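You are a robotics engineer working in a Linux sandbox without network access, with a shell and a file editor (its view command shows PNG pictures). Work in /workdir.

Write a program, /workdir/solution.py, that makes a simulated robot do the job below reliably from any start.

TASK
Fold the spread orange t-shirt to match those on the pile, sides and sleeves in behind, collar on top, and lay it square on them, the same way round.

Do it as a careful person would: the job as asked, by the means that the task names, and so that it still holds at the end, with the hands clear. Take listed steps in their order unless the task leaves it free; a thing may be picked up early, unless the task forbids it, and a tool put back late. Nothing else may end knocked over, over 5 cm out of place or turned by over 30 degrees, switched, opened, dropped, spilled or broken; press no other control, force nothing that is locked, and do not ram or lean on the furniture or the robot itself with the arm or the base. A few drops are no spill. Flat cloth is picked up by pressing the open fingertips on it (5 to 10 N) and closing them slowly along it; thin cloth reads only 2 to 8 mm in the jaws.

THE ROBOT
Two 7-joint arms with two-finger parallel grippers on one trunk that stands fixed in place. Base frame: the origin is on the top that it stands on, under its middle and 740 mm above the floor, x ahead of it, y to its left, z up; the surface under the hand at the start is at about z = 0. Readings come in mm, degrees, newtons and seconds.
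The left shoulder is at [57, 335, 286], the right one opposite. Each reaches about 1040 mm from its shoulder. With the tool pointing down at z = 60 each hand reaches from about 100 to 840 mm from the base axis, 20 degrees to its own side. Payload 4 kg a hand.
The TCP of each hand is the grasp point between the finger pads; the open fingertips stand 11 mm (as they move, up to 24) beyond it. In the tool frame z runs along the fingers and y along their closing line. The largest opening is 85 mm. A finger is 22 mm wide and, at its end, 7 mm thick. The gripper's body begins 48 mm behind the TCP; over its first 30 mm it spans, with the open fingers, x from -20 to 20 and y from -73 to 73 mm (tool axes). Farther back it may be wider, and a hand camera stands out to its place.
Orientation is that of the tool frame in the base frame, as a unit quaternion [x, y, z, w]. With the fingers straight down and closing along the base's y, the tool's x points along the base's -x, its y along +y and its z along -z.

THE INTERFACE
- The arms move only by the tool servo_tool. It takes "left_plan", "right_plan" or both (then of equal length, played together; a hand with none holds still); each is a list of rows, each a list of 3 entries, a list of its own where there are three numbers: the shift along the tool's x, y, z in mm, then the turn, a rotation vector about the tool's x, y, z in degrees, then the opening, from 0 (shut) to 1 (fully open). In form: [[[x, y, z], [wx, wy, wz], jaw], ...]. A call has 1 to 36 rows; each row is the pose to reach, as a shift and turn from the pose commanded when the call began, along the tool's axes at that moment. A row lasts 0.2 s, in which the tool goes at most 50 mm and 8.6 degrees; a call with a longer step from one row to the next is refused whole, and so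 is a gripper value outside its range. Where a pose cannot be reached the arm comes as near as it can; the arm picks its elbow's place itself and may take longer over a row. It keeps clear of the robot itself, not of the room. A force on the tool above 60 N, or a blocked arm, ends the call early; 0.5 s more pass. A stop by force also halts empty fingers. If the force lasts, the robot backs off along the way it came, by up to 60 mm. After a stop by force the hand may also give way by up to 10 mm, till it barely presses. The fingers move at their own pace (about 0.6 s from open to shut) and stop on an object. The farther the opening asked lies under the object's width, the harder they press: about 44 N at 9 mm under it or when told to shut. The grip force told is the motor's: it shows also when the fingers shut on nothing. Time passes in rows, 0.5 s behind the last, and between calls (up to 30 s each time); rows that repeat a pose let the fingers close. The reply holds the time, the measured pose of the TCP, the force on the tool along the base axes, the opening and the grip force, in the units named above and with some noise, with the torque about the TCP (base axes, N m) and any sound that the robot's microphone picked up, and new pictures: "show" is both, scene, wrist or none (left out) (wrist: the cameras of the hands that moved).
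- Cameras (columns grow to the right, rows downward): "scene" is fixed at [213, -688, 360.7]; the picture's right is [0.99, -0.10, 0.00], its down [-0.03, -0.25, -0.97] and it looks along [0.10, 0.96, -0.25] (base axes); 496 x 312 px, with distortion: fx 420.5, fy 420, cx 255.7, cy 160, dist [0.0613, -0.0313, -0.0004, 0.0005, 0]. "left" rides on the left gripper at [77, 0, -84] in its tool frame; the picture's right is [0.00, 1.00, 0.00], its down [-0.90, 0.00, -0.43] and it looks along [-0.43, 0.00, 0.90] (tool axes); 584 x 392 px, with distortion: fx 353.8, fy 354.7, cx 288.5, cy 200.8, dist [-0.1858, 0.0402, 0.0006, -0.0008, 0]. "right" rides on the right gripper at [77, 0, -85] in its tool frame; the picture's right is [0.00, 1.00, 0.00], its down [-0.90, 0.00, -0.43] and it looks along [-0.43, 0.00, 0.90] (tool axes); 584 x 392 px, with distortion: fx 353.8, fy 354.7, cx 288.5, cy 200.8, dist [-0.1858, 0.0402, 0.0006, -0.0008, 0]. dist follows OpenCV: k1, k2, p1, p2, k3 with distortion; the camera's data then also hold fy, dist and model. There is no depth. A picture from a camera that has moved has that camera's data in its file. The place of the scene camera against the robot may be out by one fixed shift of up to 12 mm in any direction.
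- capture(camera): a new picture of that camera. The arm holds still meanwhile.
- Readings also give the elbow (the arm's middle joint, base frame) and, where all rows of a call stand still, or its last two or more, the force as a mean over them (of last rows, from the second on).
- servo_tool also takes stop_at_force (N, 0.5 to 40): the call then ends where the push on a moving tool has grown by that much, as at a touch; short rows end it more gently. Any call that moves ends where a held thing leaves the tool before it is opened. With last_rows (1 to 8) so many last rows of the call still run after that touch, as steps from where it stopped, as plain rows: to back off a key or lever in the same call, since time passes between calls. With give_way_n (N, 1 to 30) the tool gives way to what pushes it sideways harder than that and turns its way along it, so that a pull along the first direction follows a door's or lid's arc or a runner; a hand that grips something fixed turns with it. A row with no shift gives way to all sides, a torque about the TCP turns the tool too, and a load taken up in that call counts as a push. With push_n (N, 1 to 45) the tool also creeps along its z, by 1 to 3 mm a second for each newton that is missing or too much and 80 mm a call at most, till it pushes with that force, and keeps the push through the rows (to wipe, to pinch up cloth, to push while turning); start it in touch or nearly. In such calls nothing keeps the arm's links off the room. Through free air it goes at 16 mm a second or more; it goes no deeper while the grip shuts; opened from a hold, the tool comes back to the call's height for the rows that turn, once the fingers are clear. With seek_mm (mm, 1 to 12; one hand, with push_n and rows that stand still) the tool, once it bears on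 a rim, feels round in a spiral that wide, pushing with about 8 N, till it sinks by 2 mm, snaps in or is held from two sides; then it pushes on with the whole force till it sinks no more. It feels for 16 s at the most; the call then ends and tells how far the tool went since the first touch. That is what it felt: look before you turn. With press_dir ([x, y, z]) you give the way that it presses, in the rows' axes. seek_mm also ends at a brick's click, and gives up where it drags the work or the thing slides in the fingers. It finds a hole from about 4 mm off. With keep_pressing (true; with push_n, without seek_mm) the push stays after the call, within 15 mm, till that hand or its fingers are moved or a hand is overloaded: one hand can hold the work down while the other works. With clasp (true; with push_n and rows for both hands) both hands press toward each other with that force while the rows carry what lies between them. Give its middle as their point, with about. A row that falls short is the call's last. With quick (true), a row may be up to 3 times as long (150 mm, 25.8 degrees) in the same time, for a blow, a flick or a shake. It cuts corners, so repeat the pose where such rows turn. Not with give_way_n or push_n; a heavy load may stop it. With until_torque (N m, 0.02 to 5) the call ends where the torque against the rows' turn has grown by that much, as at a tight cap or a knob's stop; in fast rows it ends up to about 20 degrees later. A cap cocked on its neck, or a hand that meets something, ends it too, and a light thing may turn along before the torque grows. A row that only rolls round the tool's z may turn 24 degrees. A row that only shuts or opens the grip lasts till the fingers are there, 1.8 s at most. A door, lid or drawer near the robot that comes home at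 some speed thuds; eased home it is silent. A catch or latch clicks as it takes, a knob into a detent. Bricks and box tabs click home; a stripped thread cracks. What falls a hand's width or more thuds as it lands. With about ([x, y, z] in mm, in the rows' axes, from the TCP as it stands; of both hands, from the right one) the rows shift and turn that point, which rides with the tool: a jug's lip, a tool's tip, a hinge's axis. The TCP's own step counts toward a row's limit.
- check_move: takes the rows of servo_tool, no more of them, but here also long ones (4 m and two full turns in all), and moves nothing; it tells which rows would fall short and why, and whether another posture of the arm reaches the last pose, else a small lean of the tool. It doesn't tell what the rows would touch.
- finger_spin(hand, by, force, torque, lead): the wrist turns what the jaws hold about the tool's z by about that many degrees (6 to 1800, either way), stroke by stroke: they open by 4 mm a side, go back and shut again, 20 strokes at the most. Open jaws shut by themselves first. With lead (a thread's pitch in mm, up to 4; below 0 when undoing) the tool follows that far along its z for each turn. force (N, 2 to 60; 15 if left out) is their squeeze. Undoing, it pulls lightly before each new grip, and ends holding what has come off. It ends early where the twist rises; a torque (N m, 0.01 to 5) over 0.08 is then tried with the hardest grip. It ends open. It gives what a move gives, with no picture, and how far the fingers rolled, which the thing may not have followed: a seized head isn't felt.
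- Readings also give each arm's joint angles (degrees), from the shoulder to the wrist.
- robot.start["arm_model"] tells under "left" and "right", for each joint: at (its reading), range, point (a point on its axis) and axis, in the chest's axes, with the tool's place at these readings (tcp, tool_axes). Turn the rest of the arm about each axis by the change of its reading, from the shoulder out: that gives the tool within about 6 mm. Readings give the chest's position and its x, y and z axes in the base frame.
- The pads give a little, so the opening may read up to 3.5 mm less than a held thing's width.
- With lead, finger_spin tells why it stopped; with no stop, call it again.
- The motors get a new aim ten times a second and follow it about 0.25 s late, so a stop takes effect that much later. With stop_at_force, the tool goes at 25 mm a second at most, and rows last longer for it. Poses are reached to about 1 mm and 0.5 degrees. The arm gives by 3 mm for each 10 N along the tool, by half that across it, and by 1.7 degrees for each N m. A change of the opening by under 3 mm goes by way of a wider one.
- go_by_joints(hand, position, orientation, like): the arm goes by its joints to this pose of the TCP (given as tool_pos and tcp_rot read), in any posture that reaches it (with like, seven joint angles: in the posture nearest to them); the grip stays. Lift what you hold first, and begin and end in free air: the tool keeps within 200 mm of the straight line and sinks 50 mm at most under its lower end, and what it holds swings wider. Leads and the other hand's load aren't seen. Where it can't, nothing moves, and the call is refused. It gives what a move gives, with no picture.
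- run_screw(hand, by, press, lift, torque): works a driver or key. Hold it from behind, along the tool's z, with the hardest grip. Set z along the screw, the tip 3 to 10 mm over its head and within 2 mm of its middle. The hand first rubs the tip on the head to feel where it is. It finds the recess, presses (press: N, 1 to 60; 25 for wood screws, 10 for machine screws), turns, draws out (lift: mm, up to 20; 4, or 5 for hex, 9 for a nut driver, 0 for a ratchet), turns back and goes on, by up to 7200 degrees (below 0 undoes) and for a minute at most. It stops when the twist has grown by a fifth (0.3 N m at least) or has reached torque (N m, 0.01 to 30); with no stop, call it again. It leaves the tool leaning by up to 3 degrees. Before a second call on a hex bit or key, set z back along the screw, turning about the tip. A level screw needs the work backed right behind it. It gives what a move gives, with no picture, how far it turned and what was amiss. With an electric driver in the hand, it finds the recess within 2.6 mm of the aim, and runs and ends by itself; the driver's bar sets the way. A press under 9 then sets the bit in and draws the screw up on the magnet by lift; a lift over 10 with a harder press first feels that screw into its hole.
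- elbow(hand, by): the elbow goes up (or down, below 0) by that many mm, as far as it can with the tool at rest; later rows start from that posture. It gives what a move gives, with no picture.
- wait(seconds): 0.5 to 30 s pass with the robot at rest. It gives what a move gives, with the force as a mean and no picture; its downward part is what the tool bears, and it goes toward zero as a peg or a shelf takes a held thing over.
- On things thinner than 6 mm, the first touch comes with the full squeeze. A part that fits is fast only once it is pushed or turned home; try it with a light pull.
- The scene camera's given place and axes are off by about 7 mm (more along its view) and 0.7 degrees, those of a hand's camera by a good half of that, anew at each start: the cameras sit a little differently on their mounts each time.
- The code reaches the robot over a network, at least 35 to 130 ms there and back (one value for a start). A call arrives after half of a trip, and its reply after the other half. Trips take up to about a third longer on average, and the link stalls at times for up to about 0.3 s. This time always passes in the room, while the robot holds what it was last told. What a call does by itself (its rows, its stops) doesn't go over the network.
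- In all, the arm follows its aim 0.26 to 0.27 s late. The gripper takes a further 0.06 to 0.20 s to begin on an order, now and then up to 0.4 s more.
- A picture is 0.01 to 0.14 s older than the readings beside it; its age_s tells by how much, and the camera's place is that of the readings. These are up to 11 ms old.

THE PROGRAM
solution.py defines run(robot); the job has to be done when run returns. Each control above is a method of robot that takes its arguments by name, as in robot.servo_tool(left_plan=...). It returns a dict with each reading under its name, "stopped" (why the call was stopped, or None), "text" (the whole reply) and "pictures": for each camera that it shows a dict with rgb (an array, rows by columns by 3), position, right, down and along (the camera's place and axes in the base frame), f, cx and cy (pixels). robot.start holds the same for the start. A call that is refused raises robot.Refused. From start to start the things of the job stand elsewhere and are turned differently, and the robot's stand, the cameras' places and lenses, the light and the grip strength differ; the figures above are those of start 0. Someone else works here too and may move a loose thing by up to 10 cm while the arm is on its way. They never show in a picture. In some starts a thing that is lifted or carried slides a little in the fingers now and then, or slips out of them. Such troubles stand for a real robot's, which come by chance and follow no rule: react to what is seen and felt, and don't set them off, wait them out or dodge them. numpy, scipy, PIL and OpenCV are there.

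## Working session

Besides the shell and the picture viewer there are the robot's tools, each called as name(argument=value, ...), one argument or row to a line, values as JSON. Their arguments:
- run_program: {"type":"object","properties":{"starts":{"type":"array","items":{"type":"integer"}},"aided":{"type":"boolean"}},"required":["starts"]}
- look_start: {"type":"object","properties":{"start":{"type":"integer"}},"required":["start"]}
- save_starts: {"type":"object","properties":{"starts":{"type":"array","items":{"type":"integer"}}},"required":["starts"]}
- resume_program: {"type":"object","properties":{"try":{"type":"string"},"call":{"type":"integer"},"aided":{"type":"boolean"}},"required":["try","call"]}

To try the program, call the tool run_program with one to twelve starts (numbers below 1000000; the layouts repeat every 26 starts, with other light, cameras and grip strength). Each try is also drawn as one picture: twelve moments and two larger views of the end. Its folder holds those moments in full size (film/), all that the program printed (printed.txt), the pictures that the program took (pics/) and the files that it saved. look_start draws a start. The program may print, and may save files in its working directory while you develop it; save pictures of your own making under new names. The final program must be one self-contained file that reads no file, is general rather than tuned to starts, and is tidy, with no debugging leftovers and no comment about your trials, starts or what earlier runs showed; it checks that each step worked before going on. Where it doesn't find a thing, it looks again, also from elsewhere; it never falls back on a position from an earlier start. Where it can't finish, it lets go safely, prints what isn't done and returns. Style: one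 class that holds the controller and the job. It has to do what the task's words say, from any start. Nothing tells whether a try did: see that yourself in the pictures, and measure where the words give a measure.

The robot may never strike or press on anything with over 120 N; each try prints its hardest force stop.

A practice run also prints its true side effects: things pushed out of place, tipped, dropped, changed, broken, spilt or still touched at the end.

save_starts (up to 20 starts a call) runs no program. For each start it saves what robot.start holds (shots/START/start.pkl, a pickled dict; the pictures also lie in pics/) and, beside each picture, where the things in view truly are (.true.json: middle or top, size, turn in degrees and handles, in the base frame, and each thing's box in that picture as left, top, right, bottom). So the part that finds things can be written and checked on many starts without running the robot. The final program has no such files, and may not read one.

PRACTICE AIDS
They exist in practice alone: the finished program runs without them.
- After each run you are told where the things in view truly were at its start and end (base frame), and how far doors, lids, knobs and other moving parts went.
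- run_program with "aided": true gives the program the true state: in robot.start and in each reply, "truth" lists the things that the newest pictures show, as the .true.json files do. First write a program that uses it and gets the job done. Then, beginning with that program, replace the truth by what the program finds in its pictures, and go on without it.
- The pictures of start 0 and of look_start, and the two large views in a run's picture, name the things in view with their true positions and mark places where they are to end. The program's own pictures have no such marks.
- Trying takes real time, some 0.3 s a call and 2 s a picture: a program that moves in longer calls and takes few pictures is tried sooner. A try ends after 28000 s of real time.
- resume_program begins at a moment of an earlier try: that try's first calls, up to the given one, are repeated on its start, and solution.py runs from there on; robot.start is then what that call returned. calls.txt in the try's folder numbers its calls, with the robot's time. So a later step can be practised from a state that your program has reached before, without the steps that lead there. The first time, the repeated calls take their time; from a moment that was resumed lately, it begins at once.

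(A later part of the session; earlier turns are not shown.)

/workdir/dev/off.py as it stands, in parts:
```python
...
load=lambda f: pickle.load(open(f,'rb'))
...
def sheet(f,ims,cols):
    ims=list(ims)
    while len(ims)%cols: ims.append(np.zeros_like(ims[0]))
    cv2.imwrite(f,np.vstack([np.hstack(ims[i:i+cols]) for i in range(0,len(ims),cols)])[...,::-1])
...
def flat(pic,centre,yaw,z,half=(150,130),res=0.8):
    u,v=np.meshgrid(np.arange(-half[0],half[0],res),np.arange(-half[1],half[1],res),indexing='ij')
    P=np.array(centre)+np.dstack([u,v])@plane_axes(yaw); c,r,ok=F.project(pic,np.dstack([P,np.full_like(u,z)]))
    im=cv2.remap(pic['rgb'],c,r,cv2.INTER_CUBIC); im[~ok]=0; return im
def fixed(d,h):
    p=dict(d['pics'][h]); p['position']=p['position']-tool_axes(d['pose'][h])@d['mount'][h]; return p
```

```bash
cd /workdir; cat dev/wrap.py; cat dev/off.py; cat dev/ed.py; cat dev/where.py; cat dev/clear.py
```

```text
# ---- development harness (not part of the final program)
import pickle, time
_LOG = open("log.txt", "a")
def say(*a):
    _LOG.write(" ".join(np.array2string(x, precision=1, suppress_small=True, max_line_width=200, separator=",").replace(" ", "") if isinstance(x, np.ndarray) else str(x) for x in a) + "\n"); _LOG.flush()


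class Dev(ShirtFolder):
    n = 0
    t0 = time.time()

    def state(self, hands):
        r = self.reply
        for h in hands:
            say("      ", h[0], self.pose[h][:6], "Fz", r[h + "_ft_force"][2], "w", r[h + "_gripper_width"], "gf", r[h + "_finger_force"], np.round(r[h + "_joint angles"]).astype(int))

    def play(self, paths, *a, **k):
        rows = super().play(paths, *a, **k)
        gap = self.gaps(rows)[-1]
        odd = [l for l in self.reply["text"].split("\n") if "reach" in l or "sound" in l or "heard" in l]
        say(f"   play t={self.reply['t']} rows={len(next(iter(rows.values())))} gap={gap:.0f}", "push" if k else "", "STOP " + self.reply["stopped"] if self.reply["stopped"] else "", "ODD " + str(odd) if odd else "")
        self.state(paths)
        return rows

    def view(self, hands, height):
        capture, pics = self.robot.capture, {}
        class Tap:
            def capture(_, camera):
                r = capture(camera=camera); pics[camera] = r["pictures"][camera]
                return r
        robot, self.robot = self.robot, Tap()
        try:
            v = super().view(hands, height)
        finally:
            self.robot = robot
        self.n += 1
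        pickle.dump(dict(pics=pics, pose=dict(self.pose), reply={k: x for k, x in self.reply.items() if k != "pictures"}, height=height, shirt=self.shirt, pile=self.pile, mount=dict(self.mount_error)), open(f"v{self.n:02d}.pkl", "wb"))
        say(f"VIEW {self.n} t={self.reply['t']} real={time.time() - self.t0:.0f}", list(hands), height)
        return v

    def strays(self, view, lie, margin):
        r = super().strays(view, lie, margin); say("STRAY", margin, len(r) * 4)
        return r


def _trace(name, show=lambda r: r):
    def method(self, *a, **k):
        r = getattr(ShirtFolder, name)(self, *a, **k)
        say(name.upper(), "->", show(r))
        return r
    setattr(Dev, name, method)

for _n in ("find_outline", "find_print", "unmoved", "pinch", "tuck", "check_stack", "survey", "read_pile", "put_back", "fold", "slide", "lay_on_pile"):
    _trace(_n)


def run(robot):
    d = Dev(robot)
    try:
        d.run()
    finally:
        say("END t", d.reply["t"], "real", round(time.time() - d.t0), "shirt", d.shirt, "pile", d.pile, None if d.pile is None else middle_of(d.pile), "mount", *d.mount_error.values())
"""offline helpers: run the program's perception on saved pictures"""
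import sys, pickle, glob, time, os, json
sys.path.insert(0,'/workdir/dev')
import numpy as np, cv2
G={}; exec(open('/workdir/dev/core.py').read(),G); globals().update({k:v for k,v in G.items() if not k.startswith('__')})
load=lambda f: pickle.load(open(f,'rb'))
class Still:
    class Refused(Exception): pass
    def __init__(s): s.start=load('/workdir/shots/1/start.pkl'); s.pics={}
    def capture(s,camera): return {'pictures':s.pics}
F=ShirtFolder(Still())
def pose_of(pic):
    y=np.array(pic['right']); d=np.array(pic['down']); a=np.array(pic['along'])
    x=-0.902*d-0.431*a; z=-0.431*d+0.902*a
    R=np.c_[x,y,z]; e=Rotation.from_matrix(R@DOWN).as_euler('ZXY',degrees=True)
    return np.r_[np.array(pic['position'])-R@CAMERA,e,1.]
def view_of(pics,z,width=85):
    F.robot.pics=pics; F.reply=dict(F.reply)
    for h in SIDE:
        F.pose[h]=pose_of(pics[h]) if h in pics else F.resting(h); F.reply[h+'_gripper_width']=width
    return F.view(list(pics),z)
def draw(view,lies=(),box=(80,720,-350,680),label=''):
    im=np.zeros(view.cloth.shape+(3,),np.uint8); im[view.cloth>0]=(230,130,50); im[view.cloth<0]=(110,110,110); im[view.printed]=(255,220,200)
    for lie,c in zip(lies,((0,255,255),(0,255,0),(255,0,255))):
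        if lie is not None: im[np.abs(F.beyond(lie,GRID))<1.2]=c
    im=im[box[0]//2:box[1]//2,(box[2]+760)//2:(box[3]+760)//2].copy()
    cv2.putText(im,label,(3,12),0,0.42,(0,255,0)); return im
def sheet(f,ims,cols):
    ims=list(ims)
    while len(ims)%cols: ims.append(np.zeros_like(ims[0]))
    cv2.imwrite(f,np.vstack([np.hstack(ims[i:i+cols]) for i in range(0,len(ims),cols)])[...,::-1])
np.set_printoptions(precision=1,suppress=True,linewidth=170)
def replay(f,height=None):
    d=load(f); F.robot.pics=d['pics']; F.pose=d['pose']; F.reply=d['reply']; F.mount_error=d['mount']; F.shirt=d['shirt']; F.pile=d['pile']
    return F.view(list(d['pics']),d['height'] if height is None else height),d
def flat(pic,centre,yaw,z,half=(150,130),res=0.8):
    u,v=np.meshgrid(np.arange(-half[0],half[0],res),np.arange(-half[1],half[1],res),indexing='ij')
    P=np.array(centre)+np.dstack([u,v])@plane_axes(yaw); c,r,ok=F.project(pic,np.dstack([P,np.full_like(u,z)]))
    im=cv2.remap(pic['rgb'],c,r,cv2.INTER_CUBIC); im[~ok]=0; return im
def fixed(d,h):
    p=dict(d['pics'][h]); p['position']=p['position']-tool_axes(d['pose'][h])@d['mount'][h]; return p
class Ed:
    def __init__(s,f='/workdir/dev/core.py'): s.f=f; s.s=open(f).read()
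    def __enter__(s): return s.rep
    def rep(s,a,b):
        assert s.s.count(a)==1,(s.s.count(a),a)
        s.s=s.s.replace(a,b)
    def __exit__(s,t,*a):
        if t is None: open(s.f,'w').write(s.s)
import sys; sys.path.insert(0,'/workdir/dev')
from clear import *
lim=float(sys.argv[1])
for n in map(int,sys.argv[2:]):
    R=make(n); prog=R.prog; play=prog.play
    def p2(paths,*a,**k):
        before={h:prog.pose[h].copy() for h in prog.pose}
        rows=play(paths,*a,**k); best=None
        for i in range(len(next(iter(rows.values())))):
            q={h:rows[h][i] if h in rows else before[h] for h in before}
            A,B=body('left',q['left']),body('right',q['right'])
            D=np.linalg.norm(A[0][:,None]-B[0],axis=2)-A[1][:,None]-B[1]; j=np.unravel_index(D.argmin(),D.shape)
            if best is None or D[j]<best[0]: best=(round(D[j]),i,len(rows[next(iter(rows))]),A[2][j[0]],B[2][j[1]],q['left'][:6],q['right'][:6])
        if best[0]<lim and best[3]!='cam': print(n,R.r['t'],*best)
        return rows
    prog.play=p2; prog.run()
import sys; sys.path.insert(0,'/workdir/dev')
from sim import *
np.set_printoptions(precision=0,suppress=True,linewidth=200)
SH=G['SHOULDER']
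def body(h,q):
    R=G['tool_axes'](q); w=q[:3]-310*R[:,2]; s=SH[h]; d=np.linalg.norm(w-s); e=(w-s)/d
    a=(421**2-314**2+d*d)/(2*d); up=np.array([0,0,1.])-e[2]*e; up/=np.linalg.norm(up); el=s+a*e+np.sqrt(max(421**2-a*a,0))*up
    g=85*q[6]/2
    P=[(q[:3]+R@[0,y*(g+10),z],15 if z>=0 else 25,'finger') for y in(1,-1) for z in(5,-35)]+[(q[:3]+R@[77,0,-85],32,'cam')]+[(q[:3]-t*R[:,2],46,'hand') for t in np.linspace(80,310,7)]
    P+=[(w+t*(el-w),46,'fore') for t in np.linspace(.15,1,6)]+[(el+t*(s-el),48,'upper') for t in np.linspace(.1,1,9)]+[(s-[0,0,z],48,'col') for z in range(40,290,40)]
    return np.array([p[0] for p in P]),np.array([p[1] for p in P]),[p[2] for p in P],d
def check(R):
    prog=R.prog; res={}; phase=['start']; play=prog.play
    def p2(paths,*a,**k):
        before={h:prog.pose[h].copy() for h in prog.pose}
        rows=play(paths,*a,**k)
        for i in range(len(next(iter(rows.values())))):
            q={h:rows[h][i] if h in rows else before[h] for h in before}
            A,B=body('left',q['left']),body('right',q['right'])
            D=np.linalg.norm(A[0][:,None]-B[0],axis=2)-A[1][:,None]-B[1]; j=np.unravel_index(D.argmin(),D.shape)
            r=res.setdefault(phase[0],[999,'',999,0,0,0])
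            if D[j]<r[0]: r[0]=D[j]; r[1]=A[2][j[0]]+'/'+B[2][j[1]]
            r[2]=min(r[2],A[3],B[3]); r[3]=max(r[3],A[3],B[3]); r[4]=max(r[4],*[abs(x[4]) for x in q.values()]); r[5]=max(r[5],*[abs(x[5]) for x in q.values()])
        return rows
    prog.play=p2
    for name in('fold','find_pile','lift','lay_on_pile','check_stack'):
        def w(*a,f=getattr(prog,name),name=name):
            phase[0]=name[:4]+(str(a[0]) if name=='fold' else ''); return f(*a)
        setattr(prog,name,w)
    prog.run(); return res
if __name__=='__main__':
  for n in map(int,sys.argv[1:]):
    res=check(make(abs(n),-1 if n<0 else 1))
    print(n,' | '.join(f'{k} {v[0]:.0f} {v[1] if v[0]<45 else ""} [{v[2]:.0f},{v[3]:.0f}] r{v[4]:.0f} p{v[5]:.0f}' for k,v in res.items() if k not in('start',)))
```

```bash
cd /workdir; sed -n 280,480p dev/core.py
```

```text
        return False

    def let_go(self, hands, onward=(0, 0), jaw=0.25):
        """Opens the fingers a little and draws them out, brushing the edge onward."""
        self.holding = set()
        paths = {}
        for hand in hands:
            opened = shifted(self.pose[hand], jaw=max(jaw, self.pose[hand][JAW]))
            drawn = shifted(opened, np.r_[onward, 0] - 28 * tool_axes(opened)[:, 2])
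            paths[hand] = [opened, drawn, shifted(drawn, (0, 0, 70))]
        self.move(paths, step=25, jaw_step=0.12)

    def fold_path(self, hand, grip, normal, line, slack, low, end_lean, drag=0.0, roll_weight=1.0):
        """Poses that carry a pinched edge over to its mirror place across a fold.

        The fold runs where point @ normal equals line. The cloth is first drawn outward by drag.
        """
        radius = grip.held @ normal - line
        swing = 2 * wrapped(bearing(normal) - bearing(grip.outward))
        path = [self.reaching(hand, np.r_[grip.held + drag * t * normal, 4 + 26 * t], grip.yaw, grip.lean)
                for t in (0.25, 0.5, 0.75, 1.0) if drag]
        start = 30.0 if drag else 3.0
        for t in np.linspace(0, 1, 14)[1:]:
            out = np.cos(np.pi * t)
            place = grip.held + (drag - (2 * radius - slack) * (1 - out) / 2) * normal
            height = max(start + (low - start) * t, 0.95 * radius * arch(out, 1.4))
            lean = grip.lean + t * t * (end_lean - grip.lean)
            path.append(self.reaching(hand, np.r_[place, height], grip.yaw + swing * t, lean,
                                      roll_weight=roll_weight))
        return path

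    # ---------------------------------------------------------------- seeing

    @staticmethod
    def outline_distances():
        """Signed distances from the spread shirt's outline, per mm, with the collar at [200, 450]."""
        polygon = np.r_[OUTLINE, OUTLINE[::-1] * [1, -1]] + [200, 450]
        inside = cv2.fillPoly(np.zeros((850, 901), np.uint8), [polygon[:, ::-1].astype(np.int32)], 1)
        return ndimage.distance_transform_edt(1 - inside) - ndimage.distance_transform_edt(inside)

    def beyond(self, lie, points):
        """How far points are outside the outline of a shirt that lies so; below 0 inside it."""
        along, across = np.moveaxis((points - lie[:2]) @ plane_axes(lie[TURN]).T, -1, 0)
        spread = ndimage.map_coordinates(self.rim_distance, [along + 200, across + 450], order=1,
                                         mode="nearest")
        return np.max([spread, across - lie[LEFT], -across - lie[RIGHT], along - lie[END]], axis=0)

    @staticmethod
    def project(picture, points):
        """The column and row of each point in a picture, and whether the picture holds it."""
        rays = points - picture["position"]
        depth = np.maximum(rays @ picture["along"], 1.0)
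        x, y = rays @ picture["right"] / depth, rays @ picture["down"] / depth
        k1, k2, p1, p2, k3 = picture.get("dist", np.zeros(5))
        r2 = np.minimum(x * x + y * y, 2.0)
        bulge = 1 + r2 * (k1 + r2 * (k2 + r2 * k3))
        column = picture["cx"] + picture["f"] * (x * bulge + 2 * p1 * x * y + p2 * (r2 + 2 * x * x))
        row = picture["cy"] + picture.get("fy", picture["f"]) * (
            y * bulge + 2 * p2 * x * y + p1 * (r2 + 2 * y * y))
        rows, columns = picture["rgb"].shape[:2]
        held = (r2 < 1.8) & (column > 1) & (column < columns - 2) & (row > 1) & (row < rows - 2)
        return column.astype(np.float32), row.astype(np.float32), held

    @staticmethod
    def tints(rgb):
        """Log ratios of red to green and of green to blue, with the grey of the table as zero."""
        light = np.log(cv2.GaussianBlur(rgb, (0, 0), 0.8).astype(np.float32) + 2)
        tints = light[..., :2] - light[..., 1:]
        for spread in (0.28, 0.15):
            grey = (np.abs(tints).max(axis=2) < spread) & (light[..., 1] > 3.6)
            if grey.mean() > 0.03:
                tints -= np.median(tints[grey], axis=0)
        return tints

    def hidden(self, viewer, eye, points):
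        """Which points the fingers or the other hand cover, as seen from the viewer's camera."""
        rays = points - eye
        rays /= np.linalg.norm(rays, axis=-1, keepdims=True)
        covered = np.zeros(points.shape[:-1], bool)
        for hand, pose in self.pose.items():
            gap = self.reply[hand + "_gripper_width"] / 2
            tip = FINGERTIP - 12.5 * (2 * gap / OPENING) ** 2
            balls = [((0, side * (gap + out), tip - back), radius) for side in (1, -1)
                     for out, back, radius in ((4, 6, 16), (6, 22, 19), (14, 44, 28))]
            if hand != viewer:
                balls += [(CAMERA, 50)] + [((0, 0, -back), 65) for back in range(60, 361, 60)]
            for place, radius in balls:
                centre = pose[:3] + tool_axes(pose) @ place - eye
                covered |= rays @ centre > np.sqrt(max(centre @ centre - radius ** 2, 0.0))
        return covered

    def view(self, hands, height):
        """Takes pictures and lays them onto the map, as if all they show were at this height.

        cloth is 1 on orange cloth, -1 beside it and 0 where nothing is seen; rims lists the points
        on its borders for each camera; tint shows the print.
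        """
        points = np.dstack([GRID, np.full(GRID.shape[:2], height)])
        cloth, rims = np.zeros(GRID.shape[:2], np.float32), {}
        for hand in hands:
            picture = dict(self.robot.capture(camera=hand)["pictures"][hand])
            picture["position"] = picture["position"] - tool_axes(self.pose[hand]) @ self.mount_error[hand]
            column, row, seen = self.project(picture, points)
            seen[seen] = ~self.hidden(hand, picture["position"], points[seen])
            red, yellow = cv2.split(cv2.remap(self.tints(picture["rgb"]), column, row, cv2.INTER_LINEAR))
            orange = seen & (red > 0.29) & (yellow > 0.5 * red) & (yellow < 2.2 * red)
            filled = ndimage.binary_fill_holes(ndimage.binary_closing(orange))
            filled = ndimage.binary_opening(filled, iterations=2)
            bare = seen & ~filled
            rims[hand] = GRID[ndimage.binary_dilation(filled) & ndimage.binary_dilation(bare)]
            cloth += filled.astype(np.float32) - bare
        return SimpleNamespace(cloth=np.sign(cloth), rims=rims, printed=filled & ~orange,
                               tint=cv2.GaussianBlur(np.where(seen, red, 0.5), (0, 0), 1.5))

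    @staticmethod
    def cut_out(image, centre, yaw, half):
        """The part of a map about centre, turned so that its rows follow each other along yaw."""
        axes = plane_axes(yaw)
        cells = np.ceil(np.asarray(half) / CELL).astype(int)
        corner = (centre - GRID[0, 0]) / CELL - cells @ axes
        warp = np.c_[axes.T[::-1, ::-1], corner[::-1]]
        return cv2.warpAffine(image, warp, (2 * cells[1] + 1, 2 * cells[0] + 1),
                              flags=cv2.INTER_LINEAR | cv2.WARP_INVERSE_MAP)

    def matches(self, image, pattern, centre, reach, yaws, method):
        """For each yaw, how well and where within reach of centre the pattern fits a map best."""
        half = CELL * (np.array(pattern.shape) // 2) + reach
        for yaw in yaws:
            scores = cv2.matchTemplate(self.cut_out(image, centre, yaw, half), pattern, method)
            best = np.array(np.unravel_index(np.argmax(scores), scores.shape))
            offset = CELL * (best - np.array(scores.shape) // 2)
            yield float(scores.max()), centre + offset @ plane_axes(yaw), yaw

    def find_outline(self, view, expected, reach):
        """The lie of a shirt that is folded as expected and within reach of there, or None."""
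        along = min(expected[END], HEM_CORNER[0]) / 2
        size = CELL * np.ceil(np.array([along + 30, min(expected[LEFT:END].max(), 254) + 30]) / CELL)
        cells = np.moveaxis(np.mgrid[-size[0]:size[0] + 1:CELL, -size[1]:size[1] + 1:CELL], 0, -1)
        out = self.beyond(np.r_[-along, 0, 0, expected[LEFT:]], cells)
        pattern = ((out < 0) / np.sum(out < 0) - (np.abs(out - 12) < 12) / np.sum(np.abs(out - 12) < 12)) / 2
        found = self.matches(view.cloth, pattern.astype(np.float32), middle_of(expected), reach,
                             expected[TURN] + np.arange(-180, 180, 5), cv2.TM_CCORR)
        score, centre, yaw = max(found, key=lambda m: m[0] + 0.02 * heading(m[2] - expected[TURN])[0])
        if score < 0.55:
            return None
        return self.fit(np.concatenate(list(view.rims.values())), lie_at(centre, along, yaw, expected[LEFT:]))

    def fit(self, rim, guess):
        """Moves a lie and its folds until its outline runs along the cloth's borders.

        Once both sides are folded in, the lie's middle line is the one halfway between those folds.
        """
        def misfit(lie, points):
            return np.r_[self.beyond(lie, points), 0.3 * (lie - guess), even * (lie[LEFT] - lie[RIGHT])]

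        even = 300.0 * (guess[LEFT:END].max() < HEM_CORNER[1])
        lie = guess.copy()
        if even:
            lie[LEFT:END] = lie[LEFT:END].mean()
        for scale in (8.0, 4.0, 2.5):
            close = rim[np.abs(self.beyond(lie, rim)) < 3 * scale]
            lie = least_squares(misfit, lie, args=(close,), loss="soft_l1", f_scale=scale / 2, ftol=1e-4).x
        return lie

    def find_print(self, view, near):
        """The lie of the shirt whose print is that of the pile and shows close by, or None."""
        search = (view.tint, self.pile_print, point_on(near, PRINT_AT), 130.0)
        yaws = near[TURN] + np.arange(-180, 180, 4)
        yaw = max(self.matches(*search, yaws, cv2.TM_CCOEFF_NORMED), key=lambda m: m[0])[2]
        yaws = yaw + np.arange(-3, 3.1, 0.5)
        score, centre, yaw = max(self.matches(*search, yaws, cv2.TM_CCOEFF_NORMED), key=lambda m: m[0])
        return lie_at(centre, PRINT_AT, wrapped(yaw), near[LEFT:]) if score > 0.55 else None

    def strays(self, view, lie, margin):
        """The points of a shirt that stick out of the outline of this lie by more than margin."""
        out = self.beyond(lie, GRID)
        labels, _ = ndimage.label(view.cloth > 0)
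        own = np.isin(labels, labels[(out < -20) & (labels > 0)])
        return GRID[ndimage.binary_opening(own & (out > margin))]

    def unmoved(self, view):
        """Whether a close view agrees with where the shirt is taken to lie."""
        out = self.beyond(self.shirt, GRID)
        bare = np.sum((view.cloth < 0) & (out < -12))
        return (bare + len(self.strays(view, self.shirt, 12.0))) * CELL ** 2 < 1500

    def look_at(self, spot, height):
        """Views a spot from above with the hand on the pile's side; the other one keeps away."""
        side = self.pile_side
        pose = np.array([0, 0, 0, 180 * side, 0, 18, 1.0])
        pose[:3] = np.r_[spot, height] - tool_axes(pose) @ (CAMERA + 430 * SIGHT)
        self.travel({HAND[side]: pose, HAND[-side]: self.resting(HAND[-side])})
        return self.view([HAND[side]], height)

    def overview(self, middle, yaw):
        """Views the table with both hands, held on either side of middle."""
        self.travel({hand: np.r_[np.add(middle, (0, 170 * side)), 360, yaw * side, 0, 0, 1.0]
                     for hand, side in SIDE.items()})
        return self.view(SIDE, 3.0)

    def find_shirt(self, expected, reach=130.0):
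```

```bash
cd /workdir; cat dev/sim.py; cat dev/fk.py; ls runs; ls runs/012* | head -60
```

```text
"""stand-in robot that renders a flat world which follows the program's expectations; catches logic errors"""
import sys, os, pickle, numpy as np, cv2
from scipy.spatial.transform import Rotation as Rot
sys.path.insert(0,'/workdir/dev'); import fake, vis
src=open('/workdir/dev/core.py').read()+open('/workdir/dev/wrap.py').read()
os.makedirs('/tmp/fake',exist_ok=True); os.chdir('/tmp/fake'); open('log.txt','w')
G={}; exec(compile(src,'solution.py','exec'),G)
ref=vis.load('/workdir/runs/011_start235/p_over_left.pkl')
class Sim(fake.Fake):
    def servo_tool(s,**kw):
        r=super().servo_tool(**{k:v for k,v in kw.items() if k.endswith('plan')})
        for h in('left','right'): r[h+'_ft_force']=[0,0,9.]
        s.calls.append(kw); return r
    def capture(s,camera):
        p=dict(s.start['pictures'][camera]); R=Rot.from_quat(s.r[camera+'_tcp_rot']).as_matrix()
        p.update(position=s.r[camera+'_tool_pos']+R@[77,0,-85],right=R[:,1],down=R@[-.902,0,-.431],along=R@[-.431,0,.902],dist=np.zeros(5))
        c,r=np.meshgrid(np.arange(584.),np.arange(392.)); d=p['along']+((c-p['cx'])/p['f'])[...,None]*p['right']+((r-p['cy'])/p['fy'])[...,None]*p['down']
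        im=np.full((392,584,3),120,np.uint8)
        for lie,z,up in s.things():
            P=(p['position']+d*((z-p['position'][2])/np.minimum(d[...,2],-1e-3))[...,None])[...,:2]
            m=s.prog.beyond(lie,P)<0; im[m]=(175,103,58)
            if up:
                Q=(P-lie[:2])@G['plane_axes'](lie[2]).T-[105,0]; m=(np.abs(Q-[31,0])<68).all(-1)
                W=np.array([301,366])+Q@G['plane_axes'](-31); u,v,_=vis.project(ref,np.dstack([W,np.full(m.shape,42)]))
                im[m]=cv2.remap(ref['rgb'],u.astype('f4'),v.astype('f4'),1)[m]
        p['rgb']=im; return {'pictures':{camera:p}}
    def things(s):
        return [(s.pile,42,True),(s.shirt,62 if s.on else 3 if s.shirt[5]>400 else 12,s.on)]
class Prog(G['Dev']):
    def find_shirt(s,expected,*a):
        if s.shirt is not None: s.robot.shirt=expected.copy()
        return super().find_shirt(expected,*a)
    def check_stack(s):
        s.robot.shirt=s.shirt.copy(); s.robot.on=True; return super().check_stack()
PILES=[(328,427,30),(301,366,-31),(305,359,-28),(338,378,10),(311,382,-7),(248,521,33),(247,517,-10),(357,452,-23),(378,298,19),(383,459,33),(236,510,-13),(291,332,12),(271,394,11)]
def make(n,mirror=1):
    R=Sim(n); R.calls=[]; R.on=False
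    t=[t for t in R.start['truth'] if t['name']=='orange t-shirt'][0]; c=np.array(t['corners'])[:,:2]; hem=c[np.argsort(c[:,0])[2:]]; hem=hem[np.argsort(hem[:,1])]
    R.shirt=G['lie_at'](hem.mean(0)*[1,mirror],449,mirror*(G['bearing'](hem[1]-hem[0])-90),G['SPREAD']); p=PILES[n]
    R.pile=G['lie_at'](np.array(p[:2])*[1,mirror],106,p[2]*mirror,G['ON_PILE']); R.prog=Prog(R); return R
if __name__=='__main__':
    for n in map(int,sys.argv[1:]):
        R=make(abs(n),-1 if n<0 else 1); R.prog.run(); print(n,'t',R.r['t'],'calls',len(R.calls),'views',R.prog.n,np.round(R.prog.pile-R.pile,1)[:3] if R.prog.pile is not None else None)
import os,sys,numpy as np
sys.path.insert(0,'/workdir/dev'); import fake
os.makedirs('/tmp/fake',exist_ok=True); src=open('/workdir/solution.py').read(); os.chdir('/tmp/fake')
for n in sys.argv[1:]:
    g={}; exec(src,g); g['box_in']=lambda p,c,a,z:(np.array(c,float),a,440 if z==5 else 225,190)
    F=fake.Fake(int(n)); st=F.servo_tool
    def sv(show=None,**kw):
        r=st(**kw); r['pictures']={'left':0,'right':0}; r['left_ft_force']=r['right_ft_force']=[0,0,20]; return r
    F.servo_tool=sv; g['run'](F); print(n,F.r['t'],end='; ')
002_start1
003_start0
004_start0
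005_start0
006_start0
006_start3
006_start5
007_start0
007_start1
007_start10
007_start11
007_start2
007_start3
007_start4
007_start5
007_start6
007_start7
007_start8
007_start9
009_start1
009_start105
009_start131
009_start157
009_start183
009_start209
009_start235
009_start261
009_start27
009_start287
009_start53
009_start79
010_start1
010_start105
010_start131
010_start157
010_start183
010_start209
010_start235
010_start261
010_start27
010_start287
010_start53
010_start79
011_start235
012_start312
012_start313
012_start315
012_start316
012_start317
012_start318
012_start319
012_start320
012_start321
012_start322
012_start323
012_start324
runs/012_start312:
calls.txt
film
film.png
log.txt
pics
printed.txt
solution.py
v01.pkl
v02.pkl
v03.pkl
v04.pkl
v05.pkl
v06.pkl
v07.pkl
v08.pkl
v09.pkl
v10.pkl

runs/012_start313:
calls.txt
film
film.png
log.txt
pics
printed.txt
solution.py
v01.pkl
v02.pkl
v03.pkl
v04.pkl

runs/012_start315:
calls.txt
film
film.png
log.txt
pics
printed.txt
solution.py
v01.pkl
v02.pkl
v03.pkl
v04.pkl
v05.pkl

runs/012_start316:
calls.txt
film
film.png
log.txt
pics
printed.txt
solution.py
v01.pkl
v02.pkl
v03.pkl
v04.pkl

runs/012_start317:
```

```bash
cd /workdir; sed -n 478,515p dev/core.py; cat dev/fake.py; grep -v "^   " runs/012_start317/log.txt
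```

```text
        return self.view(SIDE, 3.0)

    def find_shirt(self, expected, reach=130.0):
        """Finds the shirt on the table, from other places too if need be; gives the view of it."""
        for aside in ((0, 0), (-50, 90), (-50, -90), (70, 0)):
            if expected[END] < HEM_CORNER[0]:
                view = self.look_at(middle_of(expected) + aside, PACKET_TOP - 6)
            else:
                view = self.overview(np.add((480, 0), aside), 180)
            lie = self.find_outline(view, expected, reach)
            if lie is not None:
                self.shirt = np.r_[lie[:2], wrapped(lie[TURN]), lie[LEFT:]]
                return view
            reach += 40
        raise RuntimeError("the shirt cannot be found in the shape that it should have")

    def survey(self):
        """Finds the spread shirt and gives a rough place of the pile, or None.

        A camera that sits a little off shifts what it sees, and shifts it the other way once the
        hand has turned round: two opposite views give that error.
        """
        outward = self.overview((220, 0), 0)
        inward = self.find_shirt(lie_at((330, 0), HEM_CORNER[0] / 2, 0.0, SPREAD), 220.0)
        errors = []
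        for hand in SIDE:
            there, back = (middle_of(self.fit(view.rims[hand], self.shirt)) for view in (outward, inward))
            error = (back - there) / 2 * (np.linalg.norm(back - there) < 30)
            self.mount_error[hand] = tool_axes(self.pose[hand]).T @ np.r_[error, 0]
            errors.append(error)
        self.shirt[:2] -= np.mean(errors, axis=0)
        return self.other_cloth(inward)

    def other_cloth(self, view):
        """The middle of the largest orange patch beside the shirt, or None."""
        labels, _ = ndimage.label((view.cloth > 0) & (self.beyond(self.shirt, GRID) > 15))
        sizes = np.bincount(labels.ravel())[1:] * CELL ** 2
        if sizes.size and sizes.max() > 3000:
"""kinematics-free stand-in, only to catch programming errors"""
import sys, pickle, numpy as np, json, os, copy
from scipy.spatial.transform import Rotation as Rot
class Fake:
    class Refused(Exception): pass
    def __init__(s, n):
        s.start = pickle.load(open(f'/workdir/shots/{n}/start.pkl', 'rb'))
        s.start['truth'] = [t for c in ('scene','left','right') for t in json.load(open(f'/workdir/shots/{n}/pics/000_{c}.true.json'))['things']]
        s.r = dict(s.start); s.rows = 0
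    def servo_tool(s, show=None, **kw):
        s.r = dict(s.r); s.r['pictures'] = {}
        ls = {len(kw[k]) for k in kw if k.endswith('_plan')}; assert len(ls) == 1 and 1 <= max(ls) <= 36, ls
        s.r['t'] = round(s.r['t'] + 0.2 * max(ls) + 0.6, 1)
        for h in ('left', 'right'):
            if h + '_plan' in kw:
                p0 = np.zeros(3); r0 = Rot.identity()
                for p, w, j in kw[h + '_plan']:
                    r = Rot.from_rotvec(w, degrees=True)
                    assert np.linalg.norm(p - p0) <= 50 and np.degrees((r0.inv() * r).magnitude()) <= 8.6 and 0 <= j <= 1
                    p0, r0 = np.array(p), r
                R = Rot.from_quat(s.r[h + '_tcp_rot'])
                s.r[h + '_tool_pos'] = (s.r[h + '_tool_pos'] + R.apply(p0)).tolist(); s.r[h + '_tcp_rot'] = (R * r0).as_quat().tolist()
                s.r[h + '_gripper_width'] = max(3., 85 * j)
        return s.r
    def capture(s, camera): return s.start
    def go_by_joints(s, hand, position, orientation, like=None):
        s.r = dict(s.r); s.r[hand + '_tool_pos'] = position; s.r[hand + '_tcp_rot'] = orientation
        return s.r
if __name__ == '__main__':
    os.makedirs('/tmp/fake', exist_ok=True); os.chdir('/tmp/fake')
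    for n in sys.argv[1:]:
        g = {}; exec(compile(open('/workdir/solution.py').read(), 'solution.py', 'exec'), g)
        f = Fake(int(n)); g['run'](f); print(n, f.r['t'], end='; ')
VIEW 1 t=2.5 real=7 ['left', 'right'] 3.0
VIEW 2 t=9.0 real=17 ['left', 'right'] 3.0
FIND_OUTLINE -> [69.,-42.7,23.3,300.,300.,500.]
SURVEY -> [285.7,559.]
VIEW 3 t=18.5 real=32 ['left', 'right'] 3.0
STRAY 12.0 0
UNMOVED -> True
PINCH -> True
PINCH -> True
VIEW 4 t=54.4 real=610 ['left', 'right'] 3.0
FIND_OUTLINE -> [68.9,-43.6,24.1,88.4,300.,500.]
STRAY 22.0 0
FOLD -> None
VIEW 5 t=59.0 real=617 ['right', 'left'] 3.0
STRAY 12.0 0
UNMOVED -> True
PINCH -> True
PINCH -> True
VIEW 6 t=86.5 real=869 ['left', 'right'] 3.0
FIND_OUTLINE -> [71.1,-44.5,24.2,88.3,88.3,500.]
STRAY 22.0 0
FOLD -> None
VIEW 7 t=92.5 real=876 ['left', 'right'] 3.0
STRAY 12.0 0
UNMOVED -> True
PINCH -> True
PINCH -> True
VIEW 8 t=125.7 real=1156 ['left'] 12.0
FIND_OUTLINE -> [234.2,19.3,30.3,88.1,88.1,223.]
STRAY 22.0 0
FOLD -> None
VIEW 9 t=129.4 real=1160 ['left'] 42.0
FIND_OUTLINE -> [160.,463.6,32.8,86.5,86.5,218.4]
READ_PILE -> True
SLIDE -> [571.5,20.2,180.1,88.1,88.1,223.]
VIEW 10 t=150.1 real=1373 ['left'] 12.0
FIND_OUTLINE -> [568.5,8.1,174.7,85.9,85.9,225.1]
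VIEW 11 t=154.4 real=1379 ['left', 'right'] 12.0
STRAY 12.0 20
UNMOVED -> True
PINCH -> True
PINCH -> True
VIEW 12 t=189.6 real=1944 ['left'] 42.0
FIND_PRINT -> [158.7,463.2,33.3,90.,90.,212.]
LAY_ON_PILE -> True
VIEW 13 t=202.6 real=2065 ['left'] 62.0
FIND_PRINT -> [175.,459.8,37.8,85.9,85.9,225.1]
STRAY 35.0 0
CHECK_STACK -> None
END t 202.6 real 2065 shirt [175.,459.8,37.8,85.9,85.9,225.1] pile [165.3,464.2,32.8,90.,90.,212.] [254.3,521.7] mount [-2.8,-3.1,0.] [3.1,1.6,-0.]
```

View /workdir/runs/012_start317/film.png

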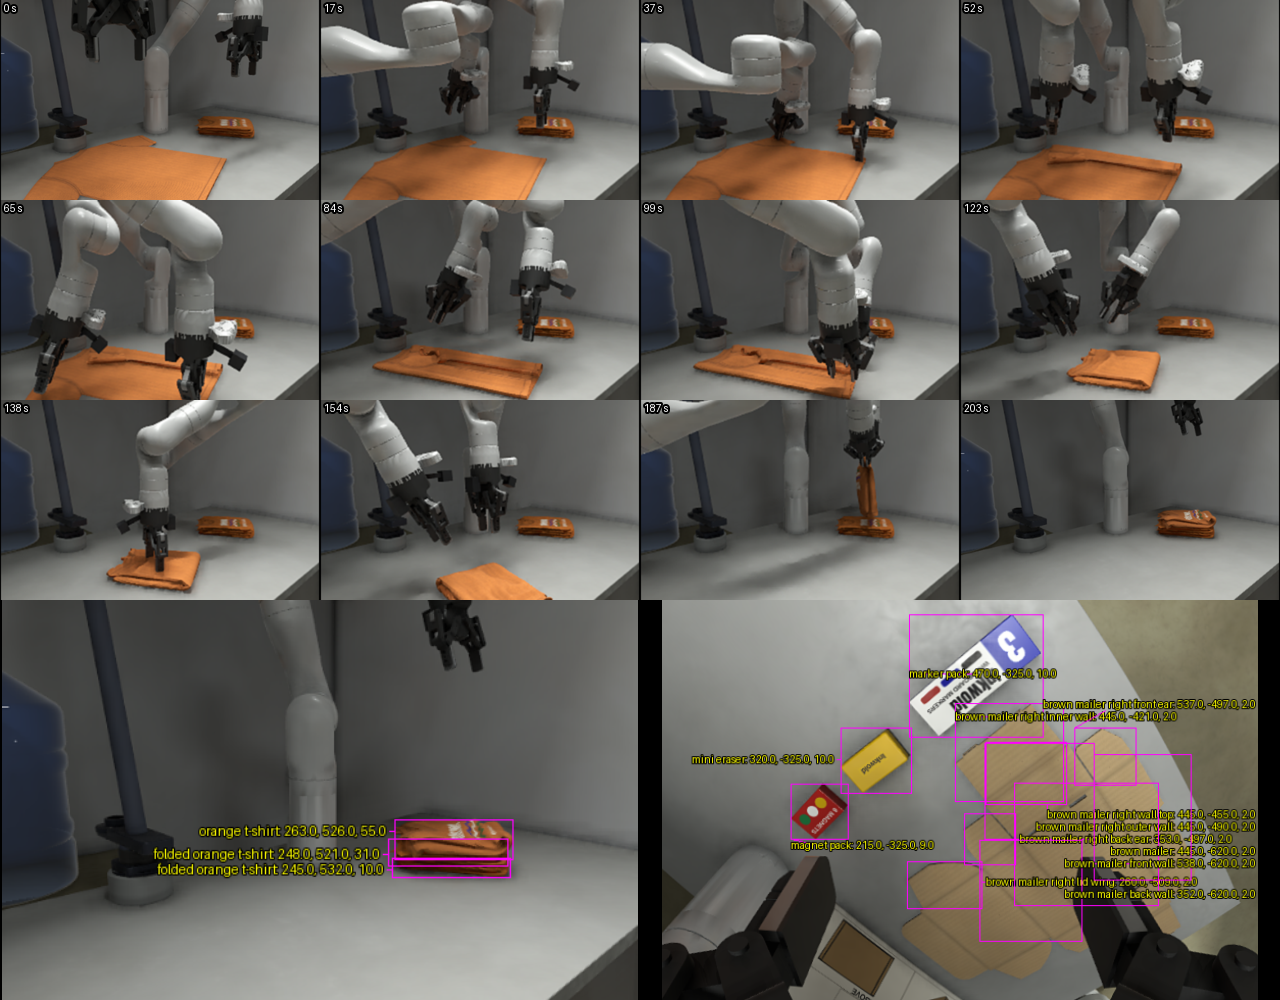

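```bash
cd /workdir; cat > tmp/a.py <<'E'
import sys; sys.path.insert(0,'/workdir/dev')
from off import *
T={317:(248,521,33),318:(247,517,-10),320:(378,298,19),322:(236,510,-13)}
ims=[];ims2=[];ims3=[]
for n,(x,y,a) in T.items():
    fs=sorted(glob.glob(f'runs/012_start{n}/v*.pkl'))
    ds=[load(f) for f in fs]
    last=ds[-1]; pile=[d for d in ds if d['height']==42.0][0]
    pk=[d for d in ds if d['height']==12.0 and len(d['pics'])==1][-1]
    for d,z,L in((pile,42,ims),(last,62,ims2)):
        im=flat(fixed(d,'left'),(x,y),a,z,half=(150,125),res=0.8).copy()
        cv2.rectangle(im,(int((125-94.5)/.8),int((150-114.5)/.8)),(int((125+94.5)/.8),int((150+114.5)/.8)),(0,255,255),1)
        L.append(im)
    ims3.append(flat(fixed(pk,'left'),(460,15),0,12,half=(150,125),res=0.8))
sheet('tmp/o.png',ims+ims2+ims3,4)
E
python3 tmp/a.py
```

```text
(no output)
```

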